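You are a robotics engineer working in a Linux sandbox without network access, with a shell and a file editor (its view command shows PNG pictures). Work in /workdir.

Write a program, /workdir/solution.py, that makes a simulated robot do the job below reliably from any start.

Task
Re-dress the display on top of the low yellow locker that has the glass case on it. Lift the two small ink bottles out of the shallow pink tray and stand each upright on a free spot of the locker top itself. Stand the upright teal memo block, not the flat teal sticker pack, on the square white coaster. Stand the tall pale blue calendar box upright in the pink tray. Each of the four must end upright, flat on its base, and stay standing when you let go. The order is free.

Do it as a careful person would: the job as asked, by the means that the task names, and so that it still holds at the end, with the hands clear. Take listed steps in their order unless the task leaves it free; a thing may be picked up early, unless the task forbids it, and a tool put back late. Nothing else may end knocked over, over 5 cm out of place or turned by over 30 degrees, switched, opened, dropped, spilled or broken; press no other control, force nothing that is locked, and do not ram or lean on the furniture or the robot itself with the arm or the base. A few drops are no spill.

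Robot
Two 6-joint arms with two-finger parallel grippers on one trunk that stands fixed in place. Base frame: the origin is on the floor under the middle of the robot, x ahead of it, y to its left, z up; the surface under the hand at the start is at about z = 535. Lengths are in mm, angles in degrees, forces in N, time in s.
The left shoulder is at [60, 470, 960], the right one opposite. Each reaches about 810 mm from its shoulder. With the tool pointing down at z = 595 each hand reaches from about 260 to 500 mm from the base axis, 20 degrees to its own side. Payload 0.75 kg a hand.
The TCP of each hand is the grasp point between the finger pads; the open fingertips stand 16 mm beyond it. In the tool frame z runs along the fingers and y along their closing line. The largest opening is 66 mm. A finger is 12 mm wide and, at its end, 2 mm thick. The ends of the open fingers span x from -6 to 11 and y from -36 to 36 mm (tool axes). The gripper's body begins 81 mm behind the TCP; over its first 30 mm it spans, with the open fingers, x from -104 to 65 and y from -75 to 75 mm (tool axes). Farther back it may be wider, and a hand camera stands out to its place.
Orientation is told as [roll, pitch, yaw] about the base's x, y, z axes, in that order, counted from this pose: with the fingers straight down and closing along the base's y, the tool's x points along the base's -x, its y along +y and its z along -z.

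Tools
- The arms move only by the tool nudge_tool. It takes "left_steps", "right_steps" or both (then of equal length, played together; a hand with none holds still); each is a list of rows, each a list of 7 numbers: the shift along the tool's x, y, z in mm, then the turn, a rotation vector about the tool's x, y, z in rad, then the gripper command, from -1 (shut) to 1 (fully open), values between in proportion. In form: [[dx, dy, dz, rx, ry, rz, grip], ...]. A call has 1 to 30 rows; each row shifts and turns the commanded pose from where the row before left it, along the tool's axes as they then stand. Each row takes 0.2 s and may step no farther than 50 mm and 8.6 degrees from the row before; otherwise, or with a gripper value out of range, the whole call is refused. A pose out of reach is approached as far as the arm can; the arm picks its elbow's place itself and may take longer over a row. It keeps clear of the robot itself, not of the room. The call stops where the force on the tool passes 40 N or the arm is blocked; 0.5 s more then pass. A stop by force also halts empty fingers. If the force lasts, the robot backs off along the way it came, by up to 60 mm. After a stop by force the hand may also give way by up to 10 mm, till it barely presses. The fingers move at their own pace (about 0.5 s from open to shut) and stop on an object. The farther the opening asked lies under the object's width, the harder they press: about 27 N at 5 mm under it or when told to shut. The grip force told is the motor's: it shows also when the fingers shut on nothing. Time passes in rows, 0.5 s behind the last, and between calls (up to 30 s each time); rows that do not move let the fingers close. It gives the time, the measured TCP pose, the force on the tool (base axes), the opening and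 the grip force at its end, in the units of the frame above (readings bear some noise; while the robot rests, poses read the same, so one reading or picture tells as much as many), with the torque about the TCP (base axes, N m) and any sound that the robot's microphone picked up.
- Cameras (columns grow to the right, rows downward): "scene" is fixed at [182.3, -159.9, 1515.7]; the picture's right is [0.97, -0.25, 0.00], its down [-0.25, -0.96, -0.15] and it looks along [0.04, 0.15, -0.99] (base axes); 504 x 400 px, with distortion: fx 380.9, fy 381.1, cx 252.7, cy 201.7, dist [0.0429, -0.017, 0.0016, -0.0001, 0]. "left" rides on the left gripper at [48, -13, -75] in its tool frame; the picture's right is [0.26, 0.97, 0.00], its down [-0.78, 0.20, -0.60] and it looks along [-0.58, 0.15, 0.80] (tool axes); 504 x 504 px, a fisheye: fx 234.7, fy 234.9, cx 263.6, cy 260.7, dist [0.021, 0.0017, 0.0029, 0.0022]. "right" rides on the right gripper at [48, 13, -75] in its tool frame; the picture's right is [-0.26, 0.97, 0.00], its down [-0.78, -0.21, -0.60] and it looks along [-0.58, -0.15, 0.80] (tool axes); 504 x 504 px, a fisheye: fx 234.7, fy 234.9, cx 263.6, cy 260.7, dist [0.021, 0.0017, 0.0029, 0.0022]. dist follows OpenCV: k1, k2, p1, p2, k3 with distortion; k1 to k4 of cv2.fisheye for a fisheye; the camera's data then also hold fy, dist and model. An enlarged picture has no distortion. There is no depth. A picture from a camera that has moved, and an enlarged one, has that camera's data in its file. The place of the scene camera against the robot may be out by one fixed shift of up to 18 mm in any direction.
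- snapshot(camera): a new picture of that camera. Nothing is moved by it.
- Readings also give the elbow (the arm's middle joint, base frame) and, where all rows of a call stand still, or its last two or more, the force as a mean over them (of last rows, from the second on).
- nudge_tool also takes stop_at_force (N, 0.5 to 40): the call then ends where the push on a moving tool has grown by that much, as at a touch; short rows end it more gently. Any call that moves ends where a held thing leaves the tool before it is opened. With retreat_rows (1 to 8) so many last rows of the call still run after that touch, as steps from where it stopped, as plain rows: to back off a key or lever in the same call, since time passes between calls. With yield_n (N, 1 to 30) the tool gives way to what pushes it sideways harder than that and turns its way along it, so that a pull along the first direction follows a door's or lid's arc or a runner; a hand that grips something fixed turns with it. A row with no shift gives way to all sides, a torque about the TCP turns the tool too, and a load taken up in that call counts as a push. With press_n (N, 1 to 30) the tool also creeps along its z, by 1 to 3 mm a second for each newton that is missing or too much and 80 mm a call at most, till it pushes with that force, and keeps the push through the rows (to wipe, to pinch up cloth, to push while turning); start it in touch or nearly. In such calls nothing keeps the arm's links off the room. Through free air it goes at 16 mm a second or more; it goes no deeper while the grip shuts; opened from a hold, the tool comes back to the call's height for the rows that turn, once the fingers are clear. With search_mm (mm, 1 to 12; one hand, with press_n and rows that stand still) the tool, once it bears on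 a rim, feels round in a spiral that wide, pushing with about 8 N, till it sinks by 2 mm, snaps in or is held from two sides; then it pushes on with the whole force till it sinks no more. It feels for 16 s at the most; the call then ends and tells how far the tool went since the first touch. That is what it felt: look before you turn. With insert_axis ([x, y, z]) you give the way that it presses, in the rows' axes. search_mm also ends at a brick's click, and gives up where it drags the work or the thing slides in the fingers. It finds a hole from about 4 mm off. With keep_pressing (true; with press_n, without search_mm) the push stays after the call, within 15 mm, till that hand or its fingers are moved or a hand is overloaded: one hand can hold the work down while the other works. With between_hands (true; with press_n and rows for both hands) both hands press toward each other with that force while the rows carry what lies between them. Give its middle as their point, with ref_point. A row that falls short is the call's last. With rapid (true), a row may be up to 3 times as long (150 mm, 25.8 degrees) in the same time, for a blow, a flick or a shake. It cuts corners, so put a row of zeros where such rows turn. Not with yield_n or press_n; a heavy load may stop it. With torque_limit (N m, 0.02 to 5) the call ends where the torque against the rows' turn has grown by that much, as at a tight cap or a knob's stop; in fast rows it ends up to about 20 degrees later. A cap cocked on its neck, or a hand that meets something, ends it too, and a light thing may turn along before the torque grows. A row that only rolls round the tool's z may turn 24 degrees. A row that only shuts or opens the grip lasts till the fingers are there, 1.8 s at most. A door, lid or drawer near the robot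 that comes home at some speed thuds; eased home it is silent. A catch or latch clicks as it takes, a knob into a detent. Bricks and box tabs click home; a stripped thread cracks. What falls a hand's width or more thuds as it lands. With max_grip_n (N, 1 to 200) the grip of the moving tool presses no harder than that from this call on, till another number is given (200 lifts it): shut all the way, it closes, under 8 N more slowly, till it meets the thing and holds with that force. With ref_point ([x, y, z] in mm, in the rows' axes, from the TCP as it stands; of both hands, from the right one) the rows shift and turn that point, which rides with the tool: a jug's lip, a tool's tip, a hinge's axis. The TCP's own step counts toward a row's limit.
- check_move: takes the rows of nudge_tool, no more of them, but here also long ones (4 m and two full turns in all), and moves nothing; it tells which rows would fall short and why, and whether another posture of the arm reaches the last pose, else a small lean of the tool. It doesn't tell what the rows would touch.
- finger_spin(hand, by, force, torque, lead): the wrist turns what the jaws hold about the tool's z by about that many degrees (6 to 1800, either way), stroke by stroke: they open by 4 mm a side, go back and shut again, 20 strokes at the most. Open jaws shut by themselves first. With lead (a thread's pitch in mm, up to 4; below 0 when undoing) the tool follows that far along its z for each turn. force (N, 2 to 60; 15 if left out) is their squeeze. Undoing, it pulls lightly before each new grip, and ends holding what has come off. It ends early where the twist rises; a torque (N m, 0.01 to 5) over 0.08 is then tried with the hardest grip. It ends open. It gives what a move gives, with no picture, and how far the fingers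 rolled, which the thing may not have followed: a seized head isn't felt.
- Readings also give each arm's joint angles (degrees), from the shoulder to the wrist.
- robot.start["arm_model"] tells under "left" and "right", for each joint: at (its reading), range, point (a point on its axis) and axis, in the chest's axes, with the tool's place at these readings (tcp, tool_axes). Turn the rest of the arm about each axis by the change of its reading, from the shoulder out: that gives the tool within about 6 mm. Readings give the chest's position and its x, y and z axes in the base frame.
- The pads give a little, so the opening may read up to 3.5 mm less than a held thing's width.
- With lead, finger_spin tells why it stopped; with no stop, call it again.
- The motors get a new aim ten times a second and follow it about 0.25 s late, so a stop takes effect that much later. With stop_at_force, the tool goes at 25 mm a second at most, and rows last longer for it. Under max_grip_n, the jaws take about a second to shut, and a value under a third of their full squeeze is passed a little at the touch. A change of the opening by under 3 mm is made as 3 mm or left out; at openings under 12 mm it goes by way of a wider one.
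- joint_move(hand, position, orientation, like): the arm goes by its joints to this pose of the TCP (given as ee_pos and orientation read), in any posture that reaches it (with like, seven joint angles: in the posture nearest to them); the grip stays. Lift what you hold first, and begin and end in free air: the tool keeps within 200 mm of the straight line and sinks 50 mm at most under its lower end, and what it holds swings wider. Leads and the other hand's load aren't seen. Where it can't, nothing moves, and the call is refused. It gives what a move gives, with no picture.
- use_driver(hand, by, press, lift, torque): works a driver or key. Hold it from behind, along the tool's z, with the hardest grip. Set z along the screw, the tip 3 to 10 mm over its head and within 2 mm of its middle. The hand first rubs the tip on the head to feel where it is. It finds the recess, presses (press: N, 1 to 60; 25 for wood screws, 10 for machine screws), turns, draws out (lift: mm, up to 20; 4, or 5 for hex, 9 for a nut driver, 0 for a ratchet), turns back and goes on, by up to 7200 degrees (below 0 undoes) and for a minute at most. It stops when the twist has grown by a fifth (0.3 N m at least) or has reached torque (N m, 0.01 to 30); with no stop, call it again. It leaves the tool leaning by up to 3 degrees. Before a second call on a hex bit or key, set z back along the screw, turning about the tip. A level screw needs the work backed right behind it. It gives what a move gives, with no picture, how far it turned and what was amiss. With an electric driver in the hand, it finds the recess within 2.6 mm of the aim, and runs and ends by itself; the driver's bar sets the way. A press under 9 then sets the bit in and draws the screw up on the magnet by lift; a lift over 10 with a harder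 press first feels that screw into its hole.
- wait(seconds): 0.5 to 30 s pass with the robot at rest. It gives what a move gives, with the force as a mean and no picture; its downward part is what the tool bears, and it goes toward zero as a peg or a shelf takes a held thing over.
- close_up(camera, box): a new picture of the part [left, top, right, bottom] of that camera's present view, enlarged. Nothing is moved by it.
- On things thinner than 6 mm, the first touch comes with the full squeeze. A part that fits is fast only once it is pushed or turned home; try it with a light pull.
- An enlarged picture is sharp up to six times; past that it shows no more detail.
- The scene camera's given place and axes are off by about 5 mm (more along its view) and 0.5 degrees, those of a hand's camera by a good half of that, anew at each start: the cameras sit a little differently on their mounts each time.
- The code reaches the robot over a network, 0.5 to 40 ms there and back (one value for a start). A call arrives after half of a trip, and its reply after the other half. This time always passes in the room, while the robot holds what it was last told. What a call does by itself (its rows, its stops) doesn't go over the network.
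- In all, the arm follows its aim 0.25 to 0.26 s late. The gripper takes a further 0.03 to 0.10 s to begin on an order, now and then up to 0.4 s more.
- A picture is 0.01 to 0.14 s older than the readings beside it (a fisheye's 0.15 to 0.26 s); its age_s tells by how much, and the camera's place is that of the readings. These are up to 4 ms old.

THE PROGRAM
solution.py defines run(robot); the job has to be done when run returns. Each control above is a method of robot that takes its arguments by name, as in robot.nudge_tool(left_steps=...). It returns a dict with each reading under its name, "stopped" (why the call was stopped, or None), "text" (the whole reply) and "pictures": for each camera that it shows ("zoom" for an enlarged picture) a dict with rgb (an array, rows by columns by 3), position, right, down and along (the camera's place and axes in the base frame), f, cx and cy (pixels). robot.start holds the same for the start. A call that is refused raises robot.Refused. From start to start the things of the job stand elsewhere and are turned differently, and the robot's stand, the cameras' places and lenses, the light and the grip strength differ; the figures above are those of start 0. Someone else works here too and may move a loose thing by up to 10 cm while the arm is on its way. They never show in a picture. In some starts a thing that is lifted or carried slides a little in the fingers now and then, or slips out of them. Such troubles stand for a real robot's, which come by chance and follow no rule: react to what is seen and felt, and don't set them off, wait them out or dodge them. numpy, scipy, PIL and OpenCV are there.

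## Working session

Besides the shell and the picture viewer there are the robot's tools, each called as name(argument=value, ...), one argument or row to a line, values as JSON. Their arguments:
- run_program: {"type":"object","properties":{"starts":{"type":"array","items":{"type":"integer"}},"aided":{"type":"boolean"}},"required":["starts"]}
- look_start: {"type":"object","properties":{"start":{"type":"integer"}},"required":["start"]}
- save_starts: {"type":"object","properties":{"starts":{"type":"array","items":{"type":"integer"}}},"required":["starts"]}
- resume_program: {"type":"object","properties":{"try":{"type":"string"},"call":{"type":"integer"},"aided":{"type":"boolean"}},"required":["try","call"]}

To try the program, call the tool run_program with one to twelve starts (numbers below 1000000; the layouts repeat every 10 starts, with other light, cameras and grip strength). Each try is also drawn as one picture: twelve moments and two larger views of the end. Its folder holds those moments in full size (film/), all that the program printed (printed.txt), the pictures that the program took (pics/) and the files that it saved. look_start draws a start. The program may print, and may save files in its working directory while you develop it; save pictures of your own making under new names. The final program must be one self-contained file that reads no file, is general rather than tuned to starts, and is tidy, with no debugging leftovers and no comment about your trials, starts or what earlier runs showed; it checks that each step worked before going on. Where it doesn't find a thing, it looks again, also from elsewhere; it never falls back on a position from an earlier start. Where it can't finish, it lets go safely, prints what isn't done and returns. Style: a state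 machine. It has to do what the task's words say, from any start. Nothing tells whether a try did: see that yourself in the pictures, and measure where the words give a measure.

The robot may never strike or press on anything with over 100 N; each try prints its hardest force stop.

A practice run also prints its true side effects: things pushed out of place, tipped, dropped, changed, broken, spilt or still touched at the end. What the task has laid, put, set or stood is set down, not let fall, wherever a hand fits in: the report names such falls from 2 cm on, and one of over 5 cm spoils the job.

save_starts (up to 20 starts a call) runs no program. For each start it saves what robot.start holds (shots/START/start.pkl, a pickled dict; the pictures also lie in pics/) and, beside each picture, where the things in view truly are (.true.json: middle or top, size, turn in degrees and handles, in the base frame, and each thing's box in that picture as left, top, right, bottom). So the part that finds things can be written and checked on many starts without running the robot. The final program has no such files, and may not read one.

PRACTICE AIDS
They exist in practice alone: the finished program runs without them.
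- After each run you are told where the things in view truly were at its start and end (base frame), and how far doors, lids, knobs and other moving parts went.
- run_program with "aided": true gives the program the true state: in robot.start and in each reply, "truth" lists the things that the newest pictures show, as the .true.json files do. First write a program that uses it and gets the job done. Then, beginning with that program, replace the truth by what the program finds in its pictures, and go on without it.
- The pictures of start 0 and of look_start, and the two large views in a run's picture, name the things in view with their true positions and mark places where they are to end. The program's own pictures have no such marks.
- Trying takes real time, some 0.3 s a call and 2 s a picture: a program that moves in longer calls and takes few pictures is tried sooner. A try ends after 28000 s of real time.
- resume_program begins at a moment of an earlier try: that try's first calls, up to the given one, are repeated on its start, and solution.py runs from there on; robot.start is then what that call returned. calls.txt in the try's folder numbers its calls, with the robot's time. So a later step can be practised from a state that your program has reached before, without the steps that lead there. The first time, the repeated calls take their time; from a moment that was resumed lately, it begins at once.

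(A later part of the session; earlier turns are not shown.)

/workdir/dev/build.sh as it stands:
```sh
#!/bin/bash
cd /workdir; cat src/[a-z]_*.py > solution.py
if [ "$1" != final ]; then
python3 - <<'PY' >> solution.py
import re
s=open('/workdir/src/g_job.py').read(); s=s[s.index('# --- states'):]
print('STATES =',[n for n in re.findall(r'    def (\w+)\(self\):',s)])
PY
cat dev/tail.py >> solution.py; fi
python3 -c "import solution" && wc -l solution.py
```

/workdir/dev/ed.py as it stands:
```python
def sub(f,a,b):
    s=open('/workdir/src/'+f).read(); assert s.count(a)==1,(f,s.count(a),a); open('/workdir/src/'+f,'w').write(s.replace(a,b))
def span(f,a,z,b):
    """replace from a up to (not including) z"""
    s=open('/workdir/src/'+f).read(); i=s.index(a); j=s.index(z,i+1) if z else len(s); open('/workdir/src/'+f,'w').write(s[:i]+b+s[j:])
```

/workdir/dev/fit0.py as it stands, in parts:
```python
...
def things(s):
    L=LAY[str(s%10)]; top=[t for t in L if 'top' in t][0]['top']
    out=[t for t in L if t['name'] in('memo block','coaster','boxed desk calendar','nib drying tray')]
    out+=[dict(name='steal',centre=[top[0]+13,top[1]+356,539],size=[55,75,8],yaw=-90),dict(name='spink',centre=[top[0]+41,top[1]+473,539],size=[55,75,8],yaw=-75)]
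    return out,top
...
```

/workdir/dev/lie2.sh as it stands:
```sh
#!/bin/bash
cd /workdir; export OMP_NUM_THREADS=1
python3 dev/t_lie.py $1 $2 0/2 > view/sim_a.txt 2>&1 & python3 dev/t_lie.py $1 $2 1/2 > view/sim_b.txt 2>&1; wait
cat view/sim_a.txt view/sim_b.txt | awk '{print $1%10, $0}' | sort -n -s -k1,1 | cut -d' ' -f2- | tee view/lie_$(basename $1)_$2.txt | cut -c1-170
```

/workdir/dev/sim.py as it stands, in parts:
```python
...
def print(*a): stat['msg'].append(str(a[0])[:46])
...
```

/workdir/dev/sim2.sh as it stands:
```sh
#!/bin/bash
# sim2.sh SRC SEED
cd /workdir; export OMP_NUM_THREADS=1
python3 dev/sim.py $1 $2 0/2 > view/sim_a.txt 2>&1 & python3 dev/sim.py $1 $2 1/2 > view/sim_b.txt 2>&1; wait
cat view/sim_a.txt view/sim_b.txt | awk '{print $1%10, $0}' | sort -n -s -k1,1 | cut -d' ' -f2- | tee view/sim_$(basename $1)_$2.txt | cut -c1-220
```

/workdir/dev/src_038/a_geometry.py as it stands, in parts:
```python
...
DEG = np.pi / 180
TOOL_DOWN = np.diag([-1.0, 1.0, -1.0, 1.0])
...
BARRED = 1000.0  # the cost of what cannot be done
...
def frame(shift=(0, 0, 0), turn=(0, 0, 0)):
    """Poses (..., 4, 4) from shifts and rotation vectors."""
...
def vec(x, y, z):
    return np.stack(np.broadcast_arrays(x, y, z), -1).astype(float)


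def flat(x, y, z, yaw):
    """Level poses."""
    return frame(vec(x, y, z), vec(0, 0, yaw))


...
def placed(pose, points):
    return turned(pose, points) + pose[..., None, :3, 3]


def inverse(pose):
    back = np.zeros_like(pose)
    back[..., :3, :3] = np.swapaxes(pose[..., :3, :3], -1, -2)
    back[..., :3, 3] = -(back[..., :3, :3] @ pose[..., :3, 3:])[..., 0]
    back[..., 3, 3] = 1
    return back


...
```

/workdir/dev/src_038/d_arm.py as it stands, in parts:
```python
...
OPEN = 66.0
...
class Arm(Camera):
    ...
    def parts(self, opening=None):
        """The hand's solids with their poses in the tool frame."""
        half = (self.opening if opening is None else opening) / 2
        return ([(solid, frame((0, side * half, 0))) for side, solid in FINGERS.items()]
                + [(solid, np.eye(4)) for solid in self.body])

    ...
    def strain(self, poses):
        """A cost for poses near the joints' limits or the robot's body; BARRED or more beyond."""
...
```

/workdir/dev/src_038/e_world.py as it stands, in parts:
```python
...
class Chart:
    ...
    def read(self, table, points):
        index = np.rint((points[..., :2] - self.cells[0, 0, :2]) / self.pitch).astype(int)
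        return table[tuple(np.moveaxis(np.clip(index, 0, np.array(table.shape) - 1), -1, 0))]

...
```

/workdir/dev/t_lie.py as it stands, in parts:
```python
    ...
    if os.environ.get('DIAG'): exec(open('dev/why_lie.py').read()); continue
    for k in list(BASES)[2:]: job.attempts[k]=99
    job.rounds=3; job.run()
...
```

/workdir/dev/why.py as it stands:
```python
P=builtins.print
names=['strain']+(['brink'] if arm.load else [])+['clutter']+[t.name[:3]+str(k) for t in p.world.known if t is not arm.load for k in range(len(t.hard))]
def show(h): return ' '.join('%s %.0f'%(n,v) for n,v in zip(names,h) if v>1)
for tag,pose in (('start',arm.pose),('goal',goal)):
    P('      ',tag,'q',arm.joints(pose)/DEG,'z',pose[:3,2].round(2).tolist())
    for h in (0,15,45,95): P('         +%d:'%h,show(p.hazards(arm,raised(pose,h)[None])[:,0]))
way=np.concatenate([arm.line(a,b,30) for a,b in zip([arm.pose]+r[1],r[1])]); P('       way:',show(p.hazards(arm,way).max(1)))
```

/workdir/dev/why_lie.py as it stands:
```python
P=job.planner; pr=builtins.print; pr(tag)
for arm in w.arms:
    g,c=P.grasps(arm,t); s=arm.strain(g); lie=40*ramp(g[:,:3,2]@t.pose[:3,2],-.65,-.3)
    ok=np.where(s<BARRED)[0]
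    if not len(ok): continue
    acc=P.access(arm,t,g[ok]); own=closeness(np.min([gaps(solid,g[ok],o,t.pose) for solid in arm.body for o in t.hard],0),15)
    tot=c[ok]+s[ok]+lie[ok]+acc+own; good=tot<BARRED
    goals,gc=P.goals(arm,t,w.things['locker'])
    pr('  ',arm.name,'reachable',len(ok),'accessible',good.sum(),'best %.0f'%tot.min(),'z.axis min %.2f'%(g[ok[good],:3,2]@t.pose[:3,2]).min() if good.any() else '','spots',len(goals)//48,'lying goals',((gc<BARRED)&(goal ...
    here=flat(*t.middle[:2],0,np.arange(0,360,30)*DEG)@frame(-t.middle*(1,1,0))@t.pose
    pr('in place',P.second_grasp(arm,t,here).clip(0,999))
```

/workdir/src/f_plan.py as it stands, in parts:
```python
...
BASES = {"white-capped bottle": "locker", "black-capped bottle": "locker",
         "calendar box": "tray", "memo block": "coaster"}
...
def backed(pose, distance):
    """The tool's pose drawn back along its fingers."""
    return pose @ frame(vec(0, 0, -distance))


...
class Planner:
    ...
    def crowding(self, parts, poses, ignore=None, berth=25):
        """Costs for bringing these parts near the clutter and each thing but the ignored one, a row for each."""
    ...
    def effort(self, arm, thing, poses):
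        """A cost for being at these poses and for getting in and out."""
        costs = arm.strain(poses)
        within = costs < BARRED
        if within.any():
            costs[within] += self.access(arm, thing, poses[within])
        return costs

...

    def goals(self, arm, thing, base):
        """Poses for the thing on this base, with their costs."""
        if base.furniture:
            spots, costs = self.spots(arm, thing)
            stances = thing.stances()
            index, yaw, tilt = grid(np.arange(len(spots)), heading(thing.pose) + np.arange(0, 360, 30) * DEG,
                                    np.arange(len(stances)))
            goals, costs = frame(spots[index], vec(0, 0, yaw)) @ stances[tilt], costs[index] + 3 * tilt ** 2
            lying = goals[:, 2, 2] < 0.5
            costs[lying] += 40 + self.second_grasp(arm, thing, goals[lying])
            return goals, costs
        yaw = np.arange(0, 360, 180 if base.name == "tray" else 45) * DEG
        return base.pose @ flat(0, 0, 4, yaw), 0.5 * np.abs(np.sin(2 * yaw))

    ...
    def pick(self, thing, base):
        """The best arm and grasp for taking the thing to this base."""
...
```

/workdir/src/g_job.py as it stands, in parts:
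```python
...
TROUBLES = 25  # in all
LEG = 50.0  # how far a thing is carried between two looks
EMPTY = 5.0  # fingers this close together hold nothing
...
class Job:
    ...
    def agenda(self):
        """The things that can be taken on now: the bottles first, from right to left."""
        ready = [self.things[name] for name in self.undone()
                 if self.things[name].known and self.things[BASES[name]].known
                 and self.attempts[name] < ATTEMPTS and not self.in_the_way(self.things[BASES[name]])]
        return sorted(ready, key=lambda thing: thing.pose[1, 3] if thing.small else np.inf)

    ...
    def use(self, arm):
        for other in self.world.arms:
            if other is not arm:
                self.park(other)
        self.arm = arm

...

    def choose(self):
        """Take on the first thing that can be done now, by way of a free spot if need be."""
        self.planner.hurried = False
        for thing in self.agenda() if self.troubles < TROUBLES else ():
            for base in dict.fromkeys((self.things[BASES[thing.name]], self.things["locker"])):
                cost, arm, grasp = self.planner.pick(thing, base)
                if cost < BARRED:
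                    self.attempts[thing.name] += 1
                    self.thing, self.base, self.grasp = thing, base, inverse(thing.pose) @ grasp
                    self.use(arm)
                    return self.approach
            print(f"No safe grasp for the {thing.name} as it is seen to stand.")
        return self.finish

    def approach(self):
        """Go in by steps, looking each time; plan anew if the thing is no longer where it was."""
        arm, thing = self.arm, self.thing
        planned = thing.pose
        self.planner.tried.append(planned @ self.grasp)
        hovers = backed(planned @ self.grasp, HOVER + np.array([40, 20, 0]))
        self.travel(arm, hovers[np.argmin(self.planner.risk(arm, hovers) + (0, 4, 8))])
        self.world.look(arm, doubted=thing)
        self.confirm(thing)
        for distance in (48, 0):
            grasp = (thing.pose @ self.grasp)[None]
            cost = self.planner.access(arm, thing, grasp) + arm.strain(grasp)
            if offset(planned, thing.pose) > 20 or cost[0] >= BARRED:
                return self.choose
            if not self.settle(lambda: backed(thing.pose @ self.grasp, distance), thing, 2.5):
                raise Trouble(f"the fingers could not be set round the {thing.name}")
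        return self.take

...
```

```bash
cd /workdir; export OMP_NUM_THREADS=1; cat >> dev/why_lie.py <<'EOF'
    middles = placed(here, t.solids[0].centre[None])[:, 0] + (0, 0, 4)
    for lean in (36,27):
      for flip in (np.pi,0):
        tools = (frame(middles, vec(0, 0, np.arctan2(here[:, 1, 2], here[:, 0, 2]))) @ frame(turn=(0, lean * DEG, 0)) @ flat(0, 0, 0, flip) @ TOOL_DOWN)
        pr('     ',lean,'%.0f'%flip,'strain',arm.strain(tools).clip(0,999),'crowd',np.max([P.crowding(arm.parts(OPEN),backed(tools,b),t).sum(0) for b in (0,45,85)],0).clip(0,999),'back',arm.strain(backed(tools,85)).clip(0,999))
EOF
DIAG=1 python3 dev/t_lie.py src 1 0/1 1021 82 1082 95 | sed 's/\. */ /g' | cut -c1-200
```

```text
1021 2nd at [378 -79 ] cap 14 tray 1
   right reachable 456 accessible 333 best 51 z axis min -0 00 spots 38 lying goals 3 in place [999 999 999 999 999 999 999 999 999 999 999 999 ]
      36 3 strain [999 999 999 999 999 999 999 999 999 999 999 999 ] crowd [1 1 1 1 1 1 1 1 1 1 8 1 ] back [999 999 999 999 999 999 999 999 999 0 4 999 ]
      36 0 strain [999 999 999 999 999 999 999 999 999 999 999 999 ] crowd [ 34 999 1 1 1 1 1 1 1 32 999 1 ] back [999 999 999 999 999 999 999 999 999 0 999 999 ]
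      27 3 strain [999 999 999 999 999 999 999 999 10 999 999 999 ] crowd [1 1 1 1 1 1 1 1 1 1 1 1 ] back [999 999 999 999 999 25 3 999 5 0 0 999 ]
      27 0 strain [999 999 999 999 999 999 999 999 12 999 999 999 ] crowd [ 1 1 1 1 1 1 1 1 1 3 14 1 ] back [999 999 999 999 999 999 4 999 5 0 0 999 ]
82 1st at [ 313 -120 ] cap -83 tray 1
   right reachable 1674 accessible 398 best 47 z axis min -0 50 spots 116 lying goals 0 in place [999 999 999 999 999 999 999 999 999 999 999 999 ]
      36 3 strain [  9 999 999 999 999 999 999 999 999 999 999 999 ] crowd [999 999 999 999 999 999 999 999 999 999 11 999 ] back [  4 0 3 999 999 999 999 999 999 999 999 999 ]
      36 0 strain [  7 999 999 999 999 999 999 999 999 999 999 999 ] crowd [999 999 999 999 999 999 999 999 999 999 3 999 ] back [  2 0 3 999 999 999 999 999 999 999 999 999 ]
      27 3 strain [  2 4 999 999 999 999 999 999 999 999 999 999 ] crowd [999 999 999 999 999 999 999 999 999 999 8 999 ] back [  0 0 0 999 999 999 999 999 999 999 999 999 ]
      27 0 strain [  2 4 999 999 999 999 999 999 999 999 999 999 ] crowd [999 999 999 999 999 999 15 999 999 999 4 999 ] back [  0 0 0 999 999 999 999 999 999 999 999 999 ]
1082 1st at [ 399 -219 ] cap 155 tray 0
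   right reachable 2156 accessible 36 best 77 z axis min -0 10 spots 133 lying goals 0 in place [999 999 999 999 999 999 999 999 999 999 999 999 ]
      36 3 strain [ 14 999 999 999 999 999 999 999 999 999 999 999 ] crowd [999 999 999 999 999 999 999 999 999 5 999 999 ] back [  0 999 999 999 0 0 999 999 999 999 999 0 ]
      36 0 strain [  9 999 999 999 999 999 999 999 999 999 999 999 ] crowd [999 999 999 999 999 999 999 999 999 6 999 999 ] back [  0 999 999 999 0 0 999 999 999 999 999 0 ]
      27 3 strain [  2 8 999 6 2 999 999 999 999 999 999 999 ] crowd [999 999 999 999 999 999 999 999 6 11 999 999 ] back [  0 6 999 4 0 0 4 999 999 999 2 0 ]
      27 0 strain [  1 999 999 5 2 999 999 999 999 999 999 999 ] crowd [999 999 999 999 999 999 999 999 11 999 999 999 ] back [  0 6 999 3 0 0 3 999 999 999 1 0 ]
95 1st at [375 -93 ] cap 98 tray 1
   right reachable 1073 accessible 76 best 77 z axis min -0 21 spots 39 lying goals 0 in place [999 999 999 999 999 999 999 999 999 999 999 999 ]
      36 3 strain [999 999 999 999 999 999 999 999 999 999 999 999 ] crowd [999 999 999 999 999 999 999 999 999 999 999 999 ] back [999 999 999 999 999 999 0 0 999 999 999 999 ]
      36 0 strain [999 999 999 999 999 999 999 999 999 999 999 999 ] crowd [999 999 999 999 999 999 999 999 999 999 999 999 ] back [999 999 999 999 999 999 0 0 999 999 999 999 ]
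      27 3 strain [999 999 999 5 999 999 4 999 999 999 999 999 ] crowd [999 999 999 999 999 999 999 999 999 999 999 999 ] back [999 1 0 2 999 999 0 0 4 999 999 999 ]
      27 0 strain [999 999 999 5 999 999 5 999 999 999 999 999 ] crowd [999 52 999 999 999 999 999 999 999 999 999 48 ] back [999 1 0 2 999 999 0 0 999 999 999 999 ]
```

```bash
cd /workdir; export OMP_NUM_THREADS=1; sed -i "s/    for k in list(BASES)\[2:\]: job.attempts\[k\]=99/    job.attempts['memo block']=99/" dev/t_lie.py; python3 dev/t_lie.py src 1 0/1 1021 82 1082 92 > view/a.txt & python3 dev/t_lie.py src 1 0/1 1063 93 1083 95 > view/b.txt; wait; cat view/a.txt view/b.txt | cut -c1-120
rm -rf dev/src_try; cp -r src dev/src_try; python3 - <<'EOF'
f='/workdir/dev/src_try/f_plan.py'; s=open(f).read()
i=s.index('        tools = (frame(middles'); j=s.index('    def goals(')
s=s[:i]+'''        leans = frame(turn=vec(0, np.array([[36], [28]]) * DEG, 0)) @ flat(0, 0, 0, np.pi) @ TOOL_DOWN
        tools = frame(middles, vec(0, 0, np.arctan2(poses[:, 1, 2], poses[:, 0, 2]))) @ leans
        return (self.effort(arm, thing, tools) + [[0], [25]]).min(0)

'''+s[j:]
open(f,'w').write(s)
EOF
python3 dev/t_lie.py dev/src_try 1 0/1 1021 82 1082 92 > view/a.txt & python3 dev/t_lie.py dev/src_try 1 0/1 1063 93 1083 95 > view/b.txt; wait; cat view/a.txt view/b.txt | cut -c1-120
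```

```text
1021 2nd at [378. -79.] cap 14 tray 1 FAIL tries 10 high 30 gap 12 58s 
82 1st at [ 313. -120.] cap -83 tray 1 FAIL tries 0 high 29 gap 18 6s ['No safe grasp for the black-capped bottle as i',
92 2nd at [ 428. -107.] cap -174 tray 0 FAIL tries 0 high 29 gap 24 1s ['No safe grasp for the white-capped bottle as i'
1082 1st at [ 399. -219.] cap 155 tray 0 OK tries 1 high 30 gap 9 19s ['No safe grasp for the black-capped bottle as i',
93 1st at [ 384. -180.] cap -148 tray 0 OK tries 1 high 47 gap 9 22s ['No safe grasp for the black-capped bottle as i', 
1063 1st at [ 397. -312.] cap -42 tray 0 OK tries 2 high 44 gap 17 20s ['No safe grasp for the black-capped bottle as i'
1083 1st at [ 328. -241.] cap 51 tray 0 OK tries 1 high 44 gap 10 15s ['No safe grasp for the black-capped bottle as i',
95 1st at [375. -93.] cap 98 tray 1 FAIL tries 0 high 74 gap 18 11s ['No safe grasp for the white-capped bottle as i', '
1021 2nd at [378. -79.] cap 14 tray 1 OK tries 2 high 51 gap 13 12s 
82 1st at [ 313. -120.] cap -83 tray 1 FAIL tries 0 high 29 gap 18 6s ['No safe grasp for the black-capped bottle as i',
92 2nd at [ 428. -107.] cap -174 tray 0 OK tries 2 high 34 gap 14 8s ['No safe grasp for the white-capped bottle as i']
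1082 1st at [ 399. -219.] cap 155 tray 0 OK tries 1 high 30 gap 9 19s ['No safe grasp for the black-capped bottle as i',
93 1st at [ 384. -180.] cap -148 tray 0 OK tries 1 high 47 gap 9 19s ['No safe grasp for the black-capped bottle as i', 
1063 1st at [ 397. -312.] cap -42 tray 0 OK tries 2 high 125 gap 9 22s 
1083 1st at [ 328. -241.] cap 51 tray 0 OK tries 7 high 129 gap 10 33s ['carry: the black-capped bottle cannot be broug'
95 1st at [375. -93.] cap 98 tray 1 FAIL tries 0 high 74 gap 18 11s ['No safe grasp for the white-capped bottle as i', '
```

```bash
cd /workdir; cp dev/src_try/f_plan.py src/f_plan.py; python3 - <<'EOF'
exec(open('/workdir/dev/ed.py').read())
G='g_job.py'
span(G,'    def choose(self','    def approach(','''    def choose(self):
        """Take on the first thing that can be done with ease, or else the least awkward one."""
        self.planner.hurried = False
        least, best = BARRED, None
        for thing in self.agenda() if self.troubles < TROUBLES else ():
            for base in dict.fromkeys((self.things[BASES[thing.name]], self.things["locker"])):
                cost, arm, grasp = self.planner.pick(thing, base)
                if cost < BARRED:  # by way of a free spot if need be
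                    break
            else:
                print(f"No safe grasp for the {thing.name} as it is seen to stand.")
            if cost < least:
                least, best = cost, (arm, thing, base, inverse(thing.pose) @ grasp)
            if least < AWKWARD:
                break
        if not best:
            return self.finish
        arm, self.thing, self.base, self.grasp = best
        self.attempts[self.thing.name] += 1
        self.use(arm)
        return self.approach

''')
sub(G,'LEG = 50.0','AWKWARD = 110.0  # a plan that costs this much waits till the other things have made room\nLEG = 50.0')
EOF
time timeout 570 dev/lie2.sh src 1
```

```text
90 2nd at [321. -70.] cap -132 tray 0 OK tries 2 high 47 gap 13 15s 
1080 1st at [ 406. -291.] cap 119 tray 0 OK tries 1 high 29 gap 17 14s 
1040 1st at [ 478. -310.] cap 92 tray 0 OK tries 1 high 45 gap 15 9s 
1041 1st at [ 381. -109.] cap -57 tray 1 OK tries 1 high 29 gap 15 5s 
1021 2nd at [378. -79.] cap 14 tray 1 OK tries 2 high 51 gap 13 10s 
1081 2nd at [ 353. -214.] cap 39 tray 0 OK tries 2 high 29 gap 12 7s 
82 1st at [ 313. -120.] cap -83 tray 1 FAIL tries 0 high 29 gap 18 5s ['No safe grasp for the black-capped bottle as i', 'No safe grasp for the black-capped bottle as i']
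1082 1st at [ 399. -219.] cap 155 tray 0 OK tries 1 high 30 gap 9 16s ['No safe grasp for the black-capped bottle as i', 'No safe grasp for the black-capped bottle as i']
92 2nd at [ 428. -107.] cap -174 tray 0 OK tries 2 high 34 gap 14 7s ['No safe grasp for the white-capped bottle as i']
1063 1st at [ 397. -312.] cap -42 tray 0 OK tries 2 high 44 gap 17 14s ['No safe grasp for the black-capped bottle as i']
93 1st at [ 384. -180.] cap -148 tray 0 OK tries 1 high 47 gap 9 16s ['No safe grasp for the black-capped bottle as i', 'No safe grasp for the black-capped bottle as i']
1083 1st at [ 328. -241.] cap 51 tray 0 OK tries 1 high 44 gap 10 11s ['No safe grasp for the black-capped bottle as i']
94 2nd at [310. -61.] cap -121 tray 0 OK tries 1 high 35 gap 16 7s 
1084 2nd at [403. -65.] cap -64 tray 1 OK tries 2 high 46 gap 11 19s 
95 1st at [375. -93.] cap 98 tray 1 FAIL tries 0 high 74 gap 18 9s ['No safe grasp for the white-capped bottle as i', 'No safe grasp for the white-capped bottle as i']
1085 2nd at [ 383. -102.] cap 154 tray 1 OK tries 1 high 74 gap 7 12s 
96 2nd at [ 376. -141.] cap -19 tray 1 OK tries 1 high 34 gap 17 6s 
1026 2nd at [290. -67.] cap -82 tray 0 OK tries 1 high 29 gap 20 5s 
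1037 1st at [ 457. -260.] cap -18 tray 0 OK tries 2 high 30 gap 7 18s 
1077 2nd at [ 436. -155.] cap 164 tray 1 OK tries 1 high 32 gap 16 2s 
1057 1st at [ 502. -329.] cap -111 tray 0 OK tries 1 high 34 gap 12 9s 
1008 1st at [ 305. -161.] cap -13 tray 1 OK tries 1 high 74 gap 16 19s 
98 1st at [ 324. -192.] cap -112 tray 1 OK tries 1 high 42 gap 16 8s 
1049 2nd at [ 333. -176.] cap -142 tray 0 OK tries 1 high 46 gap 11 14s 
99 1st at [ 409. -235.] cap 50 tray 0 OK tries 2 high 30 gap 14 13s 
1099 2nd at [ 353. -204.] cap 138 tray 0 OK tries 1 high 30 gap 8 16s 
real	2m25.461s
user	4m45.062s
sys	0m1.122s
```

```bash
cd /workdir; export OMP_NUM_THREADS=1; python3 dev/t_311.py | tail -4 & (dev/build.sh final; python3 dev/replay.py 038_start311 24 /workdir/solution.py 2>&1 | grep -E "^pick|route" | cut -c1-170 ); wait; awk 'length>120{print FILENAME": "FNR}' src/*.py; time dev/sim2.sh src 3
```

```text
1869 solution.py
 goals 2256 1696 lying ok 4
   lying pairs in reach 18 min access 30.85703169636455
   up pairs in reach 0 min access None
321.6499990845208
pick black-capped bottle [ 382.2 -117.4  539. ] axis [-0.0, -0.0, 1.0] x [0.7, 0.71, 0.0] 82/54 cost 26
   route cost 0 from [ 300. -450.  850.] [ 358. -105.  850.] [ 358. -105.  698.] 
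   route cost 2 from [ 381. -120.  623.] [ 381. -120.  850.] [ 300. -450.  850.] 
90 mem empty 27 loc loaded 21 cal high 29 whi rows 522 4s [278. -76.] [ 454. -316.] ['No safe grasp for the memo block as it is seen', 'No safe grasp for the memo block as it is seen', 'No safe grasp for the memo block a
1080 cal empty 35 cal loaded 20 cal high 29 whi rows 541 4s [262. -44.] [ 438. -300.] 
1040 coa empty 28 loc loaded 23 cal high 29 whi rows 517 5s [294. -44.] [ 470. -332.] 
1041 cal empty 30 cal loaded 11 cal high 45 bla rows 539 7s [ 326. -316.] [ 406. -332.] 
1021 mem empty 28 loc loaded 18 cal high 29 whi rows 534 4s [ 342. -236.] [ 374. -316.] 
1081 cal empty 29 cal loaded 12 cal high 45 bla rows 541 8s [ 326. -220.] [ 326. -316.] 
82 cal empty 30 cal loaded 12 cal high 29 whi rows 578 4s [ 326. -332.] [ 470. -156.] 
1082 cal empty 28 cal loaded 16 cal high 44 bla rows 551 10s [ 454. -172.] [ 470. -284.] 
92 cal empty 37 loc loaded 19 whi high 29 whi rows 532 4s [ 438. -156.] [ 486. -268.] 
1063 cal empty 33 cal loaded 8 cal high 29 whi rows 548 17s [ 326. -332.] [ 406. -348.] 
93 cal empty 22 cal loaded 9 cal high 74 bla rows 550 11s [ 486. -140.] [ 534. -332.] 
1083 cal empty 38 cal loaded 15 cal high 29 whi rows 514 7s [ 470. -140.] [ 342. -380.] 
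94 cal empty 30 loc loaded 21 loc high 29 whi rows 501 12s [310. -44.] [ 310. -220.] 
1084 mem empty 25 loc loaded 13 cal high 44 whi rows 567 15s [ 390. -284.] [ 326. -204.] ['No safe grasp for the memo block as it is seen', 'No safe grasp for the memo block as it is seen', 'No safe grasp for the memo bl
95 cal empty 32 cal loaded 11 cal high 44 whi rows 565 12s [ 358. -316.] [ 278. -268.] 
1085 cal empty 31 bla loaded 16 cal high 44 bla rows 575 11s [ 486. -156.] [ 294. -332.] 
96 mem empty 39 loc loaded 21 whi high 29 whi rows 547 4s [294. -28.] [ 502. -188.] 
1026 cal empty 33 cal loaded 16 cal high 29 whi rows 478 7s [278. -60.] [ 278. -300.] 
1037 cal empty 32 loc loaded 12 cal high 30 bla rows 562 5s [ 326. -108.] [ 470. -332.] 
1077 mem empty 22 loc loaded 16 loc high 30 bla rows 535 6s [ 326. -124.] [ 470. -332.] 
1057 cal empty 29 loc loaded 16 loc high 29 whi rows 541 6s [ 342. -124.] [ 502. -348.] 
1008 cal empty 23 cal loaded 19 cal high 29 whi rows 518 8s [ 278. -380.] [ 278. -300.] 
98 cal empty 41 loc loaded 6 loc high 29 whi rows 572 11s [ 262. -300.] [ 342. -364.] 
1049 cal empty 24 loc loaded 14 tal high 30 whi rows 607 8s [ 390. -284.] [ 326. -220.] 
99 cal empty 38 tal loaded 13 tal high 29 whi rows 556 10s [ 326. -236.] [ 406. -284.] ['No safe grasp for the calendar box as it is se', 'No safe grasp for the calendar box as it is se', 'No safe grasp for the calendar 
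1099 cal empty 38 loc loaded 16 tal high 30 mem rows 579 6s [ 326. -252.] [ 390. -300.] 
real	1m46.325s
user	3m28.159s
sys	0m1.189s
```

```bash
cd /workdir; export OMP_NUM_THREADS=1; python3 dev/sim.py dev/src_038 3 0/1 90 1084 99 | cut -c1-150 > view/a.txt & V=1 python3 dev/sim.py src 3 0/1 90 1084 99 | grep -E "^pick (memo|cal)|^[0-9]" | uniq | cut -c1-130 > view/b.txt; wait; cat view/a.txt view/b.txt; diff <(cat src/[a-z]_*.py) solution.py && echo "solution.py = src"
```

```text
90 mem empty 21 loc loaded 19 cal high 29 whi rows 487 3s [278. -76.] [ 438. -332.] ['No safe grasp for the memo block as it is seen', 'No safe grasp 
1084 mem empty 21 loc loaded 15 loc high 29 whi rows 542 3s [ 406. -300.] [ 342. -236.] ['No safe grasp for the memo block as it is seen', 'No safe gr
99 cal empty 31 loc loaded 13 tal high 29 whi rows 556 7s [ 326. -236.] [ 406. -284.] ['No safe grasp for the calendar box as it is se', 'No safe gras
pick calendar box [ 301. -376.  535.] cost 3.9 right
pick memo block [523. 114. 535.] cost 1000.0 None
90 mem empty 27 loc loaded 21 cal high 29 whi rows 522 5s [278. -76.] [ 454. -316.] ['No safe grasp for the memo block as it is se
pick calendar box [ 536. -246.  535.] cost 8.5 right
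pick memo block [606. 132. 535.] cost 1000.0 None
1084 mem empty 25 loc loaded 13 cal high 44 whi rows 567 16s [ 390. -284.] [ 326. -204.] ['No safe grasp for the memo block as it 
pick calendar box [ 562. -216.  535.] cost 1000.0 None
pick memo block [541. 191. 535.] cost 18.5 left
pick calendar box [ 562. -216.  535.] cost 1000.0 None
99 cal empty 38 tal loaded 13 tal high 29 whi rows 556 10s [ 326. -236.] [ 406. -284.] ['No safe grasp for the calendar box as it 
solution.py = src
```

```bash
cd /workdir; rm -rf dev/src_039; cp -r src dev/src_039; dev/build.sh
```

```text
1917 solution.py
```

run_program(
  starts=[311,315,313,318,314,1083,1085,312],
  aided=true,
)

```text
start 311: the program ran to its end; ended at 311 s after 189 calls; force stops 0; side effects: none; picture: runs/040_start311/film.png
truly, at the start (base frame, mm): ink bottle middle [381.0, -101.0, 567.0], turned -131.0 degrees; near locker top top [420.0, -140.0, 535.0], turned -90.0 degrees; ink bottle middle [329.0, -55.0, 567.0], turned -131.0 degrees; memo block middle [538.0, 235.0, 585.0], turned 161.0 degrees; coaster middle [315.0, 111.0, 537.0], turned 70.0 degrees; boxed desk calendar middle [477.0, -250.0, 590.0], turned 158.0 degrees; nib drying tray middle [355.0, -78.0, 542.0], turned -41.0 degrees; candy pouch middle [655.0, -212.0, 750.0], turned -91.0 degrees; wooden bookmark middle [520.0, 85.0, 640.0], turned -90.0 degrees; wooden bookmark middle [523.0, 85.0, 640.0], turned -90.0 degrees; wooden bookmark middle [526.0, 85.0, 640.0], turned -90.0 degrees; candy pouch middle [654.0, -84.0, 750.0], turned -89.0 degrees; wooden bookmark middle [569.0, -24.0, 633.0], turned -90.0 degrees; wooden bookmark middle [571.0, -24.0, 632.0], turned -90.0 degrees; potted plant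 middle [723.0, 242.0, 767.0], turned 85.0 degrees; display glass middle [510.0, 85.0, 600.0], turned 0.0 degrees
truly, at the end (base frame, mm): ink bottle middle [357.0, -297.0, 563.0], turned -13.0 degrees; near locker top top [420.0, -140.0, 535.0], turned -90.0 degrees; ink bottle middle [326.0, -218.0, 563.0], turned 110.0 degrees; memo block middle [316.0, 109.0, 589.0], turned 70.0 degrees; coaster middle [316.0, 110.0, 537.0], turned 70.0 degrees; boxed desk calendar middle [355.0, -77.0, 594.0], turned 138.0 degrees; nib drying tray middle [355.0, -78.0, 542.0], turned -41.0 degrees; guest book middle [390.0, 500.0, 559.0], turned -86.0 degrees; glass display case lid middle [459.0, -580.0, 633.0], turned to -0.0 degrees (shut 0.0, open 100.0); enamel pin box middle [410.0, -440.0, 554.0], turned -91.0 degrees; guest book middle [390.0, 500.0, 543.0], turned -90.0 degrees; enamel pin box middle [440.0, -530.0, 571.0], turned -85.0 degrees; enamel pin box middle [490.0, -440.0, 574.0], turned -88.0 degrees; glass display case middle [460.0, -580.0, 582.0], turned -90.0 degrees; sticker pack middle [461.0, 333.0, 539.0], turned -75.0 degrees; prompt card deck middle [580.0, 475.0, 589.0], turned -90.0 degrees
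truly, parts that move: glass display case lid turns from 0 (shut) to 100 (open) degrees: -0 at the start, -0 to -0 on the way, -0 at the end; near locker second door turns from 0 (shut) to 105 (open) degrees: 0 at the start, 0 to 0 on the way, 0 at the end; near locker third door turns from 0 (shut) to 105 (open) degrees: 0 at the start, 0 to 0 on the way, 0 at the end
carry: the memo block does not sit in the fingers as it did

start 315: the program ran to its end; ended at 294 s after 167 calls; force stops 0; side effects: none; picture: runs/040_start315/film.png
truly, at the start (base frame, mm): ink bottle middle [309.0, -98.0, 567.0], turned 89.0 degrees; near locker top top [370.0, -140.0, 535.0], turned -90.0 degrees; ink bottle middle [379.0, -98.0, 567.0], turned 89.0 degrees; memo block middle [513.0, 221.0, 585.0], turned -40.0 degrees; coaster middle [282.0, 71.0, 537.0], turned -142.0 degrees; boxed desk calendar middle [360.0, -225.0, 590.0], turned 147.0 degrees; nib drying tray middle [344.0, -98.0, 542.0], turned 179.0 degrees; wooden bookmark middle [470.0, 85.0, 640.0], turned -90.0 degrees; wooden bookmark middle [473.0, 85.0, 640.0], turned -90.0 degrees; wooden bookmark middle [476.0, 85.0, 640.0], turned -90.0 degrees; candy pouch middle [605.0, -212.0, 750.0], turned -91.0 degrees; display glass middle [460.0, 85.0, 600.0], turned 0.0 degrees; candy pouch middle [604.0, -84.0, 750.0], turned -89.0 degrees; potted plant middle [673.0, 242.0, 767.0], turned 85.0 degrees; candy pouch middle [671.0, -217.0, 750.0], turned -91.0 degrees; wooden bookmark middle [519.0, -24.0, 633.0], turned -90.0 degrees
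truly, at the end (base frame, mm): ink bottle middle [276.0, -308.0, 563.0], turned -31.0 degrees; near locker top top [370.0, -140.0, 535.0], turned -90.0 degrees; ink bottle middle [481.0, -226.0, 563.0], turned 60.0 degrees; memo block middle [283.0, 69.0, 589.0], turned -52.0 degrees; coaster middle [283.0, 69.0, 537.0], turned -141.0 degrees; boxed desk calendar middle [344.0, -97.0, 594.0], turned 180.0 degrees; nib drying tray middle [344.0, -98.0, 542.0], turned 179.0 degrees; glass display case lid middle [409.0, -580.0, 633.0], turned to -0.0 degrees (shut 0.0, open 100.0); enamel pin box middle [390.0, -530.0, 571.0], turned -85.0 degrees; enamel pin box middle [360.0, -440.0, 554.0], turned -91.0 degrees; guest book middle [340.0, 500.0, 559.0], turned -86.0 degrees; enamel pin box middle [440.0, -440.0, 574.0], turned -88.0 degrees; guest book middle [340.0, 500.0, 543.0], turned -90.0 degrees; glass display case middle [410.0, -580.0, 582.0], turned -90.0 degrees; sticker pack middle [411.0, 333.0, 539.0], turned -75.0 degrees; prompt card deck middle [530.0, 475.0, 589.0], turned -90.0 degrees
truly, parts that move: glass display case lid turns from 0 (shut) to 100 (open) degrees: -0 at the start, -0 to -0 on the way, -0 at the end; near locker second door turns from 0 (shut) to 105 (open) degrees: 0 at the start, 0 to 0 on the way, 0 at the end; near locker third door turns from 0 (shut) to 105 (open) degrees: 0 at the start, 0 to 0 on the way, 0 at the end

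start 313: the program ran to its end; ended at 310 s after 184 calls; force stops 0; side effects: none; picture: runs/040_start313/film.png
truly, at the start (base frame, mm): ink bottle middle [293.0, -82.0, 567.0], turned 95.0 degrees; near locker top top [420.0, -140.0, 535.0], turned -90.0 degrees; ink bottle middle [363.0, -76.0, 567.0], turned 95.0 degrees; memo block middle [556.0, 268.0, 585.0], turned -60.0 degrees; coaster middle [398.0, 67.0, 537.0], turned -93.0 degrees; boxed desk calendar middle [421.0, -223.0, 590.0], turned -171.0 degrees; nib drying tray middle [328.0, -79.0, 542.0], turned -175.0 degrees; wooden bookmark middle [520.0, 85.0, 640.0], turned -90.0 degrees; wooden bookmark middle [523.0, 85.0, 640.0], turned -90.0 degrees; wooden bookmark middle [526.0, 85.0, 640.0], turned -90.0 degrees; candy pouch middle [655.0, -212.0, 750.0], turned -91.0 degrees; display glass middle [510.0, 85.0, 600.0], turned 0.0 degrees; enamel pin box middle [490.0, -440.0, 574.0], turned -88.0 degrees; enamel pin box middle [410.0, -440.0, 554.0], turned -91.0 degrees; candy pouch middle [654.0, -84.0, 750.0], turned -89.0 degrees; sticker pack middle [433.0, 216.0, 539.0], turned -90.0 degrees
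truly, at the end (base frame, mm): ink bottle middle [328.0, -328.0, 563.0], turned 5.0 degrees; near locker top top [420.0, -140.0, 535.0], turned -90.0 degrees; ink bottle middle [407.0, -315.0, 563.0], turned -116.0 degrees; memo block middle [400.0, 66.0, 589.0], turned -92.0 degrees; coaster middle [399.0, 65.0, 537.0], turned -93.0 degrees; boxed desk calendar middle [329.0, -77.0, 594.0], turned -176.0 degrees; nib drying tray middle [328.0, -79.0, 542.0], turned -175.0 degrees; glass display case lid middle [459.0, -580.0, 633.0], turned to -0.0 degrees (shut 0.0, open 100.0); guest book middle [390.0, 500.0, 559.0], turned -86.0 degrees; enamel pin box middle [410.0, -440.0, 554.0], turned -91.0 degrees; enamel pin box middle [440.0, -530.0, 571.0], turned -85.0 degrees; guest book middle [390.0, 500.0, 543.0], turned -90.0 degrees; enamel pin box middle [490.0, -440.0, 574.0], turned -88.0 degrees; glass display case middle [460.0, -580.0, 582.0], turned -90.0 degrees; sticker pack middle [461.0, 333.0, 539.0], turned -75.0 degrees; enamel pin box middle [420.0, -630.0, 546.0], turned -96.0 degrees
truly, parts that move: glass display case lid turns from 0 (shut) to 100 (open) degrees: -0 at the start, -0 to -0 on the way, -0 at the end; near locker second door turns from 0 (shut) to 105 (open) degrees: 0 at the start, 0 to 0 on the way, 0 at the end; near locker third door turns from 0 (shut) to 105 (open) degrees: 0 at the start, 0 to 0 on the way, 0 at the end

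start 318: the program ran to its end; ended at 296 s after 171 calls; force stops 0; side effects: none; picture: runs/040_start318/film.png
truly, at the start (base frame, mm): ink bottle middle [324.0, -121.0, 567.0], turned -15.0 degrees; near locker top top [370.0, -190.0, 535.0], turned -90.0 degrees; ink bottle middle [306.0, -189.0, 567.0], turned -15.0 degrees; memo block middle [525.0, 169.0, 585.0], turned -150.0 degrees; coaster middle [276.0, 33.0, 537.0], turned -150.0 degrees; boxed desk calendar middle [474.0, -329.0, 590.0], turned 38.0 degrees; nib drying tray middle [315.0, -155.0, 542.0], turned 75.0 degrees; wooden bookmark middle [470.0, 35.0, 640.0], turned -90.0 degrees; wooden bookmark middle [473.0, 35.0, 640.0], turned -90.0 degrees; wooden bookmark middle [476.0, 35.0, 640.0], turned -90.0 degrees; display glass middle [460.0, 35.0, 600.0], turned 0.0 degrees; candy pouch middle [605.0, -262.0, 750.0], turned -91.0 degrees; candy pouch middle [604.0, -134.0, 750.0], turned -89.0 degrees; sticker pack middle [383.0, 166.0, 539.0], turned -90.0 degrees; wooden bookmark middle [519.0, -74.0, 633.0], turned -90.0 degrees; wooden bookmark middle [521.0, -74.0, 632.0], turned -90.0 degrees
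truly, at the end (base frame, mm): ink bottle middle [331.0, -347.0, 563.0], turned -75.0 degrees; near locker top top [370.0, -190.0, 535.0], turned -90.0 degrees; ink bottle middle [283.0, -301.0, 563.0], turned -45.0 degrees; memo block middle [277.0, 32.0, 589.0], turned 29.0 degrees; coaster middle [276.0, 33.0, 537.0], turned -150.0 degrees; boxed desk calendar middle [316.0, -152.0, 594.0], turned 75.0 degrees; nib drying tray middle [315.0, -155.0, 542.0], turned 75.0 degrees; guest book middle [340.0, 450.0, 559.0], turned -86.0 degrees; guest book middle [340.0, 450.0, 543.0], turned -90.0 degrees; enamel pin box middle [360.0, -490.0, 554.0], turned -91.0 degrees; glass display case lid middle [409.0, -630.0, 633.0], turned to -0.0 degrees (shut 0.0, open 100.0); enamel pin box middle [440.0, -490.0, 574.0], turned -88.0 degrees; enamel pin box middle [390.0, -580.0, 571.0], turned -85.0 degrees; prompt card deck middle [530.0, 425.0, 589.0], turned -90.0 degrees; prompt card deck middle [530.0, 515.0, 589.0], turned -90.0 degrees; glass display case middle [410.0, -630.0, 582.0], turned -90.0 degrees
truly, parts that move: glass display case lid turns from 0 (shut) to 100 (open) degrees: -0 at the start, -0 to -0 on the way, -0 at the end; near locker third door turns from 0 (shut) to 105 (open) degrees: 0 at the start, 0 to 0 on the way, 0 at the end; near locker second door turns from 0 (shut) to 105 (open) degrees: 0 at the start, 0 to 0 on the way, 0 at the end

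start 314: the program ran to its end; ended at 341 s after 194 calls; force stops 0; side effects: none; picture: runs/040_start314/film.png
truly, at the start (base frame, mm): ink bottle middle [374.0, -128.0, 567.0], turned 149.0 degrees; near locker top top [420.0, -140.0, 535.0], turned -90.0 degrees; ink bottle middle [410.0, -68.0, 567.0], turned 149.0 degrees; memo block middle [548.0, 188.0, 585.0], turned -57.0 degrees; coaster middle [391.0, 111.0, 537.0], turned -64.0 degrees; boxed desk calendar middle [534.0, -263.0, 590.0], turned 141.0 degrees; nib drying tray middle [392.0, -98.0, 542.0], turned -121.0 degrees; wooden bookmark middle [520.0, 85.0, 640.0], turned -90.0 degrees; wooden bookmark middle [523.0, 85.0, 640.0], turned -90.0 degrees; wooden bookmark middle [526.0, 85.0, 640.0], turned -90.0 degrees; candy pouch middle [655.0, -212.0, 750.0], turned -91.0 degrees; display glass middle [510.0, 85.0, 600.0], turned 0.0 degrees; enamel pin box middle [490.0, -440.0, 574.0], turned -88.0 degrees; sticker pack middle [433.0, 216.0, 539.0], turned -90.0 degrees; candy pouch middle [721.0, -217.0, 750.0], turned -91.0 degrees; wooden bookmark middle [569.0, -24.0, 633.0], turned -90.0 degrees
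truly, at the end (base frame, mm): ink bottle middle [340.0, -220.0, 563.0], turned -92.0 degrees; near locker top top [420.0, -140.0, 535.0], turned -90.0 degrees; ink bottle middle [406.0, -305.0, 563.0], turned 31.0 degrees; memo block middle [391.0, 111.0, 589.0], turned -108.0 degrees; coaster middle [391.0, 111.0, 537.0], turned -64.0 degrees; boxed desk calendar middle [392.0, -97.0, 594.0], turned 59.0 degrees; nib drying tray middle [392.0, -98.0, 542.0], turned -121.0 degrees; glass display case lid middle [459.0, -580.0, 633.0], turned to -0.0 degrees (shut 0.0, open 100.0); guest book middle [390.0, 500.0, 559.0], turned -86.0 degrees; guest book middle [390.0, 500.0, 543.0], turned -90.0 degrees; enamel pin box middle [410.0, -440.0, 554.0], turned -91.0 degrees; enamel pin box middle [440.0, -530.0, 571.0], turned -85.0 degrees; enamel pin box middle [490.0, -440.0, 574.0], turned -88.0 degrees; glass display case middle [460.0, -580.0, 582.0], turned -90.0 degrees; sticker pack middle [461.0, 333.0, 539.0], turned -75.0 degrees; enamel pin box middle [420.0, -630.0, 546.0], turned -96.0 degrees
truly, parts that move: glass display case lid turns from 0 (shut) to 100 (open) degrees: -0 at the start, -0 to -0 on the way, -0 at the end; near locker second door turns from 0 (shut) to 105 (open) degrees: 0 at the start, 0 to 0 on the way, 0 at the end; near locker third door turns from 0 (shut) to 105 (open) degrees: 0 at the start, 0 to 0 on the way, 0 at the end
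lift: the memo block does not sit in the fingers as it did
set_down: the left hand is held back

start 1083: the program ran to its end; ended at 433 s after 249 calls; force stops 0; side effects: none; picture: runs/040_start1083/film.png
truly, at the start (base frame, mm): ink bottle middle [293.0, -82.0, 567.0], turned 95.0 degrees; near locker top top [420.0, -140.0, 535.0], turned -90.0 degrees; ink bottle middle [363.0, -76.0, 567.0], turned 95.0 degrees; memo block middle [556.0, 268.0, 585.0], turned -60.0 degrees; coaster middle [398.0, 67.0, 537.0], turned -93.0 degrees; boxed desk calendar middle [421.0, -223.0, 590.0], turned -171.0 degrees; nib drying tray middle [328.0, -79.0, 542.0], turned -175.0 degrees; wooden bookmark middle [520.0, 85.0, 640.0], turned -90.0 degrees; wooden bookmark middle [523.0, 85.0, 640.0], turned -90.0 degrees; wooden bookmark middle [526.0, 85.0, 640.0], turned -90.0 degrees; candy pouch middle [655.0, -212.0, 750.0], turned -91.0 degrees; display glass middle [510.0, 85.0, 600.0], turned 0.0 degrees; enamel pin box middle [490.0, -440.0, 574.0], turned -88.0 degrees; sticker pack middle [433.0, 216.0, 539.0], turned -90.0 degrees; enamel pin box middle [410.0, -440.0, 554.0], turned -91.0 degrees; wooden bookmark middle [569.0, -24.0, 633.0], turned -90.0 degrees
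truly, at the end (base frame, mm): ink bottle middle [331.0, -324.0, 563.0], turned -84.0 degrees; near locker top top [420.0, -140.0, 535.0], turned -90.0 degrees; ink bottle middle [522.0, -292.0, 563.0], turned 96.0 degrees; memo block middle [399.0, 66.0, 589.0], turned -92.0 degrees; coaster middle [398.0, 67.0, 537.0], turned -93.0 degrees; boxed desk calendar middle [329.0, -78.0, 594.0], turned -175.0 degrees; nib drying tray middle [328.0, -79.0, 542.0], turned -175.0 degrees; glass display case lid middle [459.0, -580.0, 633.0], turned to -0.0 degrees (shut 0.0, open 100.0); enamel pin box middle [410.0, -440.0, 554.0], turned -91.0 degrees; guest book middle [390.0, 500.0, 559.0], turned -86.0 degrees; enamel pin box middle [440.0, -530.0, 571.0], turned -85.0 degrees; guest book middle [390.0, 500.0, 543.0], turned -90.0 degrees; enamel pin box middle [490.0, -440.0, 574.0], turned -88.0 degrees; glass display case middle [460.0, -580.0, 582.0], turned -90.0 degrees; enamel pin box middle [420.0, -630.0, 546.0], turned -96.0 degrees; sticker pack middle [461.0, 333.0, 539.0], turned -75.0 degrees
truly, parts that move: glass display case lid turns from 0 (shut) to 100 (open) degrees: -0 at the start, -0 to -0 on the way, -0 at the end; near locker second door turns from 0 (shut) to 105 (open) degrees: 0 at the start, 0 to 0 on the way, 0 at the end; near locker third door turns from 0 (shut) to 105 (open) degrees: 0 at the start, 0 to 0 on the way, 0 at the end
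carry: the calendar box does not sit in the fingers as it did
carry: the calendar box does not sit in the fingers as it did
line_up: the calendar box does not sit in the fingers as it did

start 1085: the program ran to its end; ended at 387 s after 222 calls; force stops 0; side effects: none; picture: runs/040_start1085/film.png
truly, at the start (base frame, mm): ink bottle middle [309.0, -98.0, 567.0], turned 89.0 degrees; near locker top top [370.0, -140.0, 535.0], turned -90.0 degrees; ink bottle middle [379.0, -98.0, 567.0], turned 89.0 degrees; memo block middle [513.0, 221.0, 585.0], turned -40.0 degrees; coaster middle [282.0, 71.0, 537.0], turned -142.0 degrees; boxed desk calendar middle [360.0, -225.0, 590.0], turned 147.0 degrees; nib drying tray middle [344.0, -98.0, 542.0], turned 179.0 degrees; wooden bookmark middle [470.0, 85.0, 640.0], turned -90.0 degrees; wooden bookmark middle [473.0, 85.0, 640.0], turned -90.0 degrees; wooden bookmark middle [476.0, 85.0, 640.0], turned -90.0 degrees; candy pouch middle [605.0, -212.0, 750.0], turned -91.0 degrees; display glass middle [460.0, 85.0, 600.0], turned 0.0 degrees; candy pouch middle [604.0, -84.0, 750.0], turned -89.0 degrees; wooden bookmark middle [519.0, -24.0, 633.0], turned -90.0 degrees; wooden bookmark middle [521.0, -24.0, 632.0], turned -90.0 degrees; wooden bookmark middle [524.0, -24.0, 633.0], turned -90.0 degrees
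truly, at the end (base frame, mm): ink bottle middle [479.0, -220.0, 563.0], turned 149.0 degrees; near locker top top [370.0, -140.0, 535.0], turned -90.0 degrees; ink bottle middle [479.0, -318.0, 563.0], turned 31.0 degrees; memo block middle [279.0, 69.0, 589.0], turned -97.0 degrees; coaster middle [282.0, 71.0, 537.0], turned -142.0 degrees; boxed desk calendar middle [345.0, -95.0, 594.0], turned 179.0 degrees; nib drying tray middle [344.0, -97.0, 542.0], turned 179.0 degrees; glass display case lid middle [409.0, -580.0, 633.0], turned to -0.0 degrees (shut 0.0, open 100.0); guest book middle [340.0, 500.0, 559.0], turned -86.0 degrees; enamel pin box middle [360.0, -440.0, 554.0], turned -91.0 degrees; enamel pin box middle [390.0, -530.0, 571.0], turned -85.0 degrees; enamel pin box middle [440.0, -440.0, 574.0], turned -88.0 degrees; guest book middle [340.0, 500.0, 543.0], turned -90.0 degrees; glass display case middle [410.0, -580.0, 582.0], turned -90.0 degrees; sticker pack middle [411.0, 333.0, 539.0], turned -75.0 degrees; enamel pin box middle [370.0, -630.0, 546.0], turned -96.0 degrees
truly, parts that move: glass display case lid turns from 0 (shut) to 100 (open) degrees: -0 at the start, -0 to -0 on the way, -0 at the end; near locker second door turns from 0 (shut) to 105 (open) degrees: 0 at the start, 0 to 0 on the way, 0 at the end
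carry: the black-capped bottle does not sit in the fingers as it did
lift: the memo block does not sit in the fingers as it did

start 312: the program ran to its end; ended at 333 s after 197 calls; force stops 0; side effects: none; picture: runs/040_start312/film.png
truly, at the start (base frame, mm): ink bottle middle [312.0, -107.0, 567.0], turned 162.0 degrees; near locker top top [420.0, -140.0, 535.0], turned -90.0 degrees; ink bottle middle [334.0, -41.0, 567.0], turned 162.0 degrees; memo block middle [564.0, 337.0, 585.0], turned 5.0 degrees; coaster middle [351.0, 83.0, 537.0], turned -100.0 degrees; boxed desk calendar middle [365.0, -242.0, 590.0], turned 119.0 degrees; nib drying tray middle [323.0, -74.0, 542.0], turned -108.0 degrees; wooden bookmark middle [520.0, 85.0, 640.0], turned -90.0 degrees; wooden bookmark middle [523.0, 85.0, 640.0], turned -90.0 degrees; wooden bookmark middle [526.0, 85.0, 640.0], turned -90.0 degrees; candy pouch middle [655.0, -212.0, 750.0], turned -91.0 degrees; potted plant middle [648.0, -238.0, 1022.0], turned 61.0 degrees; display glass middle [510.0, 85.0, 600.0], turned 0.0 degrees; candy pouch middle [654.0, -84.0, 750.0], turned -89.0 degrees; potted plant middle [723.0, 242.0, 767.0], turned 85.0 degrees; candy pouch middle [721.0, -217.0, 750.0], turned -91.0 degrees
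truly, at the end (base frame, mm): ink bottle middle [508.0, -308.0, 563.0], turned 42.0 degrees; near locker top top [420.0, -140.0, 535.0], turned -90.0 degrees; ink bottle middle [491.0, -212.0, 563.0], turned 103.0 degrees; memo block middle [352.0, 83.0, 589.0], turned 33.0 degrees; coaster middle [351.0, 82.0, 537.0], turned -100.0 degrees; boxed desk calendar middle [323.0, -74.0, 594.0], turned 72.0 degrees; nib drying tray middle [323.0, -74.0, 542.0], turned -108.0 degrees; glass display case lid middle [459.0, -580.0, 633.0], turned to -0.0 degrees (shut 0.0, open 100.0); guest book middle [390.0, 500.0, 559.0], turned -86.0 degrees; enamel pin box middle [410.0, -440.0, 554.0], turned -91.0 degrees; enamel pin box middle [440.0, -530.0, 571.0], turned -85.0 degrees; guest book middle [390.0, 500.0, 543.0], turned -90.0 degrees; enamel pin box middle [490.0, -440.0, 574.0], turned -88.0 degrees; glass display case middle [460.0, -580.0, 582.0], turned -90.0 degrees; sticker pack middle [461.0, 333.0, 539.0], turned -75.0 degrees; enamel pin box middle [420.0, -630.0, 546.0], turned -96.0 degrees
truly, parts that move: glass display case lid turns from 0 (shut) to 100 (open) degrees: -0 at the start, -0 to -0 on the way, -0 at the end; near locker second door turns from 0 (shut) to 105 (open) degrees: 0 at the start, 0 to 0 on the way, 0 at the end; near locker third door turns from 0 (shut) to 105 (open) degrees: 0 at the start, 0 to 0 on the way, 0 at the end
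lift: the memo block does not sit in the fingers as it did
```

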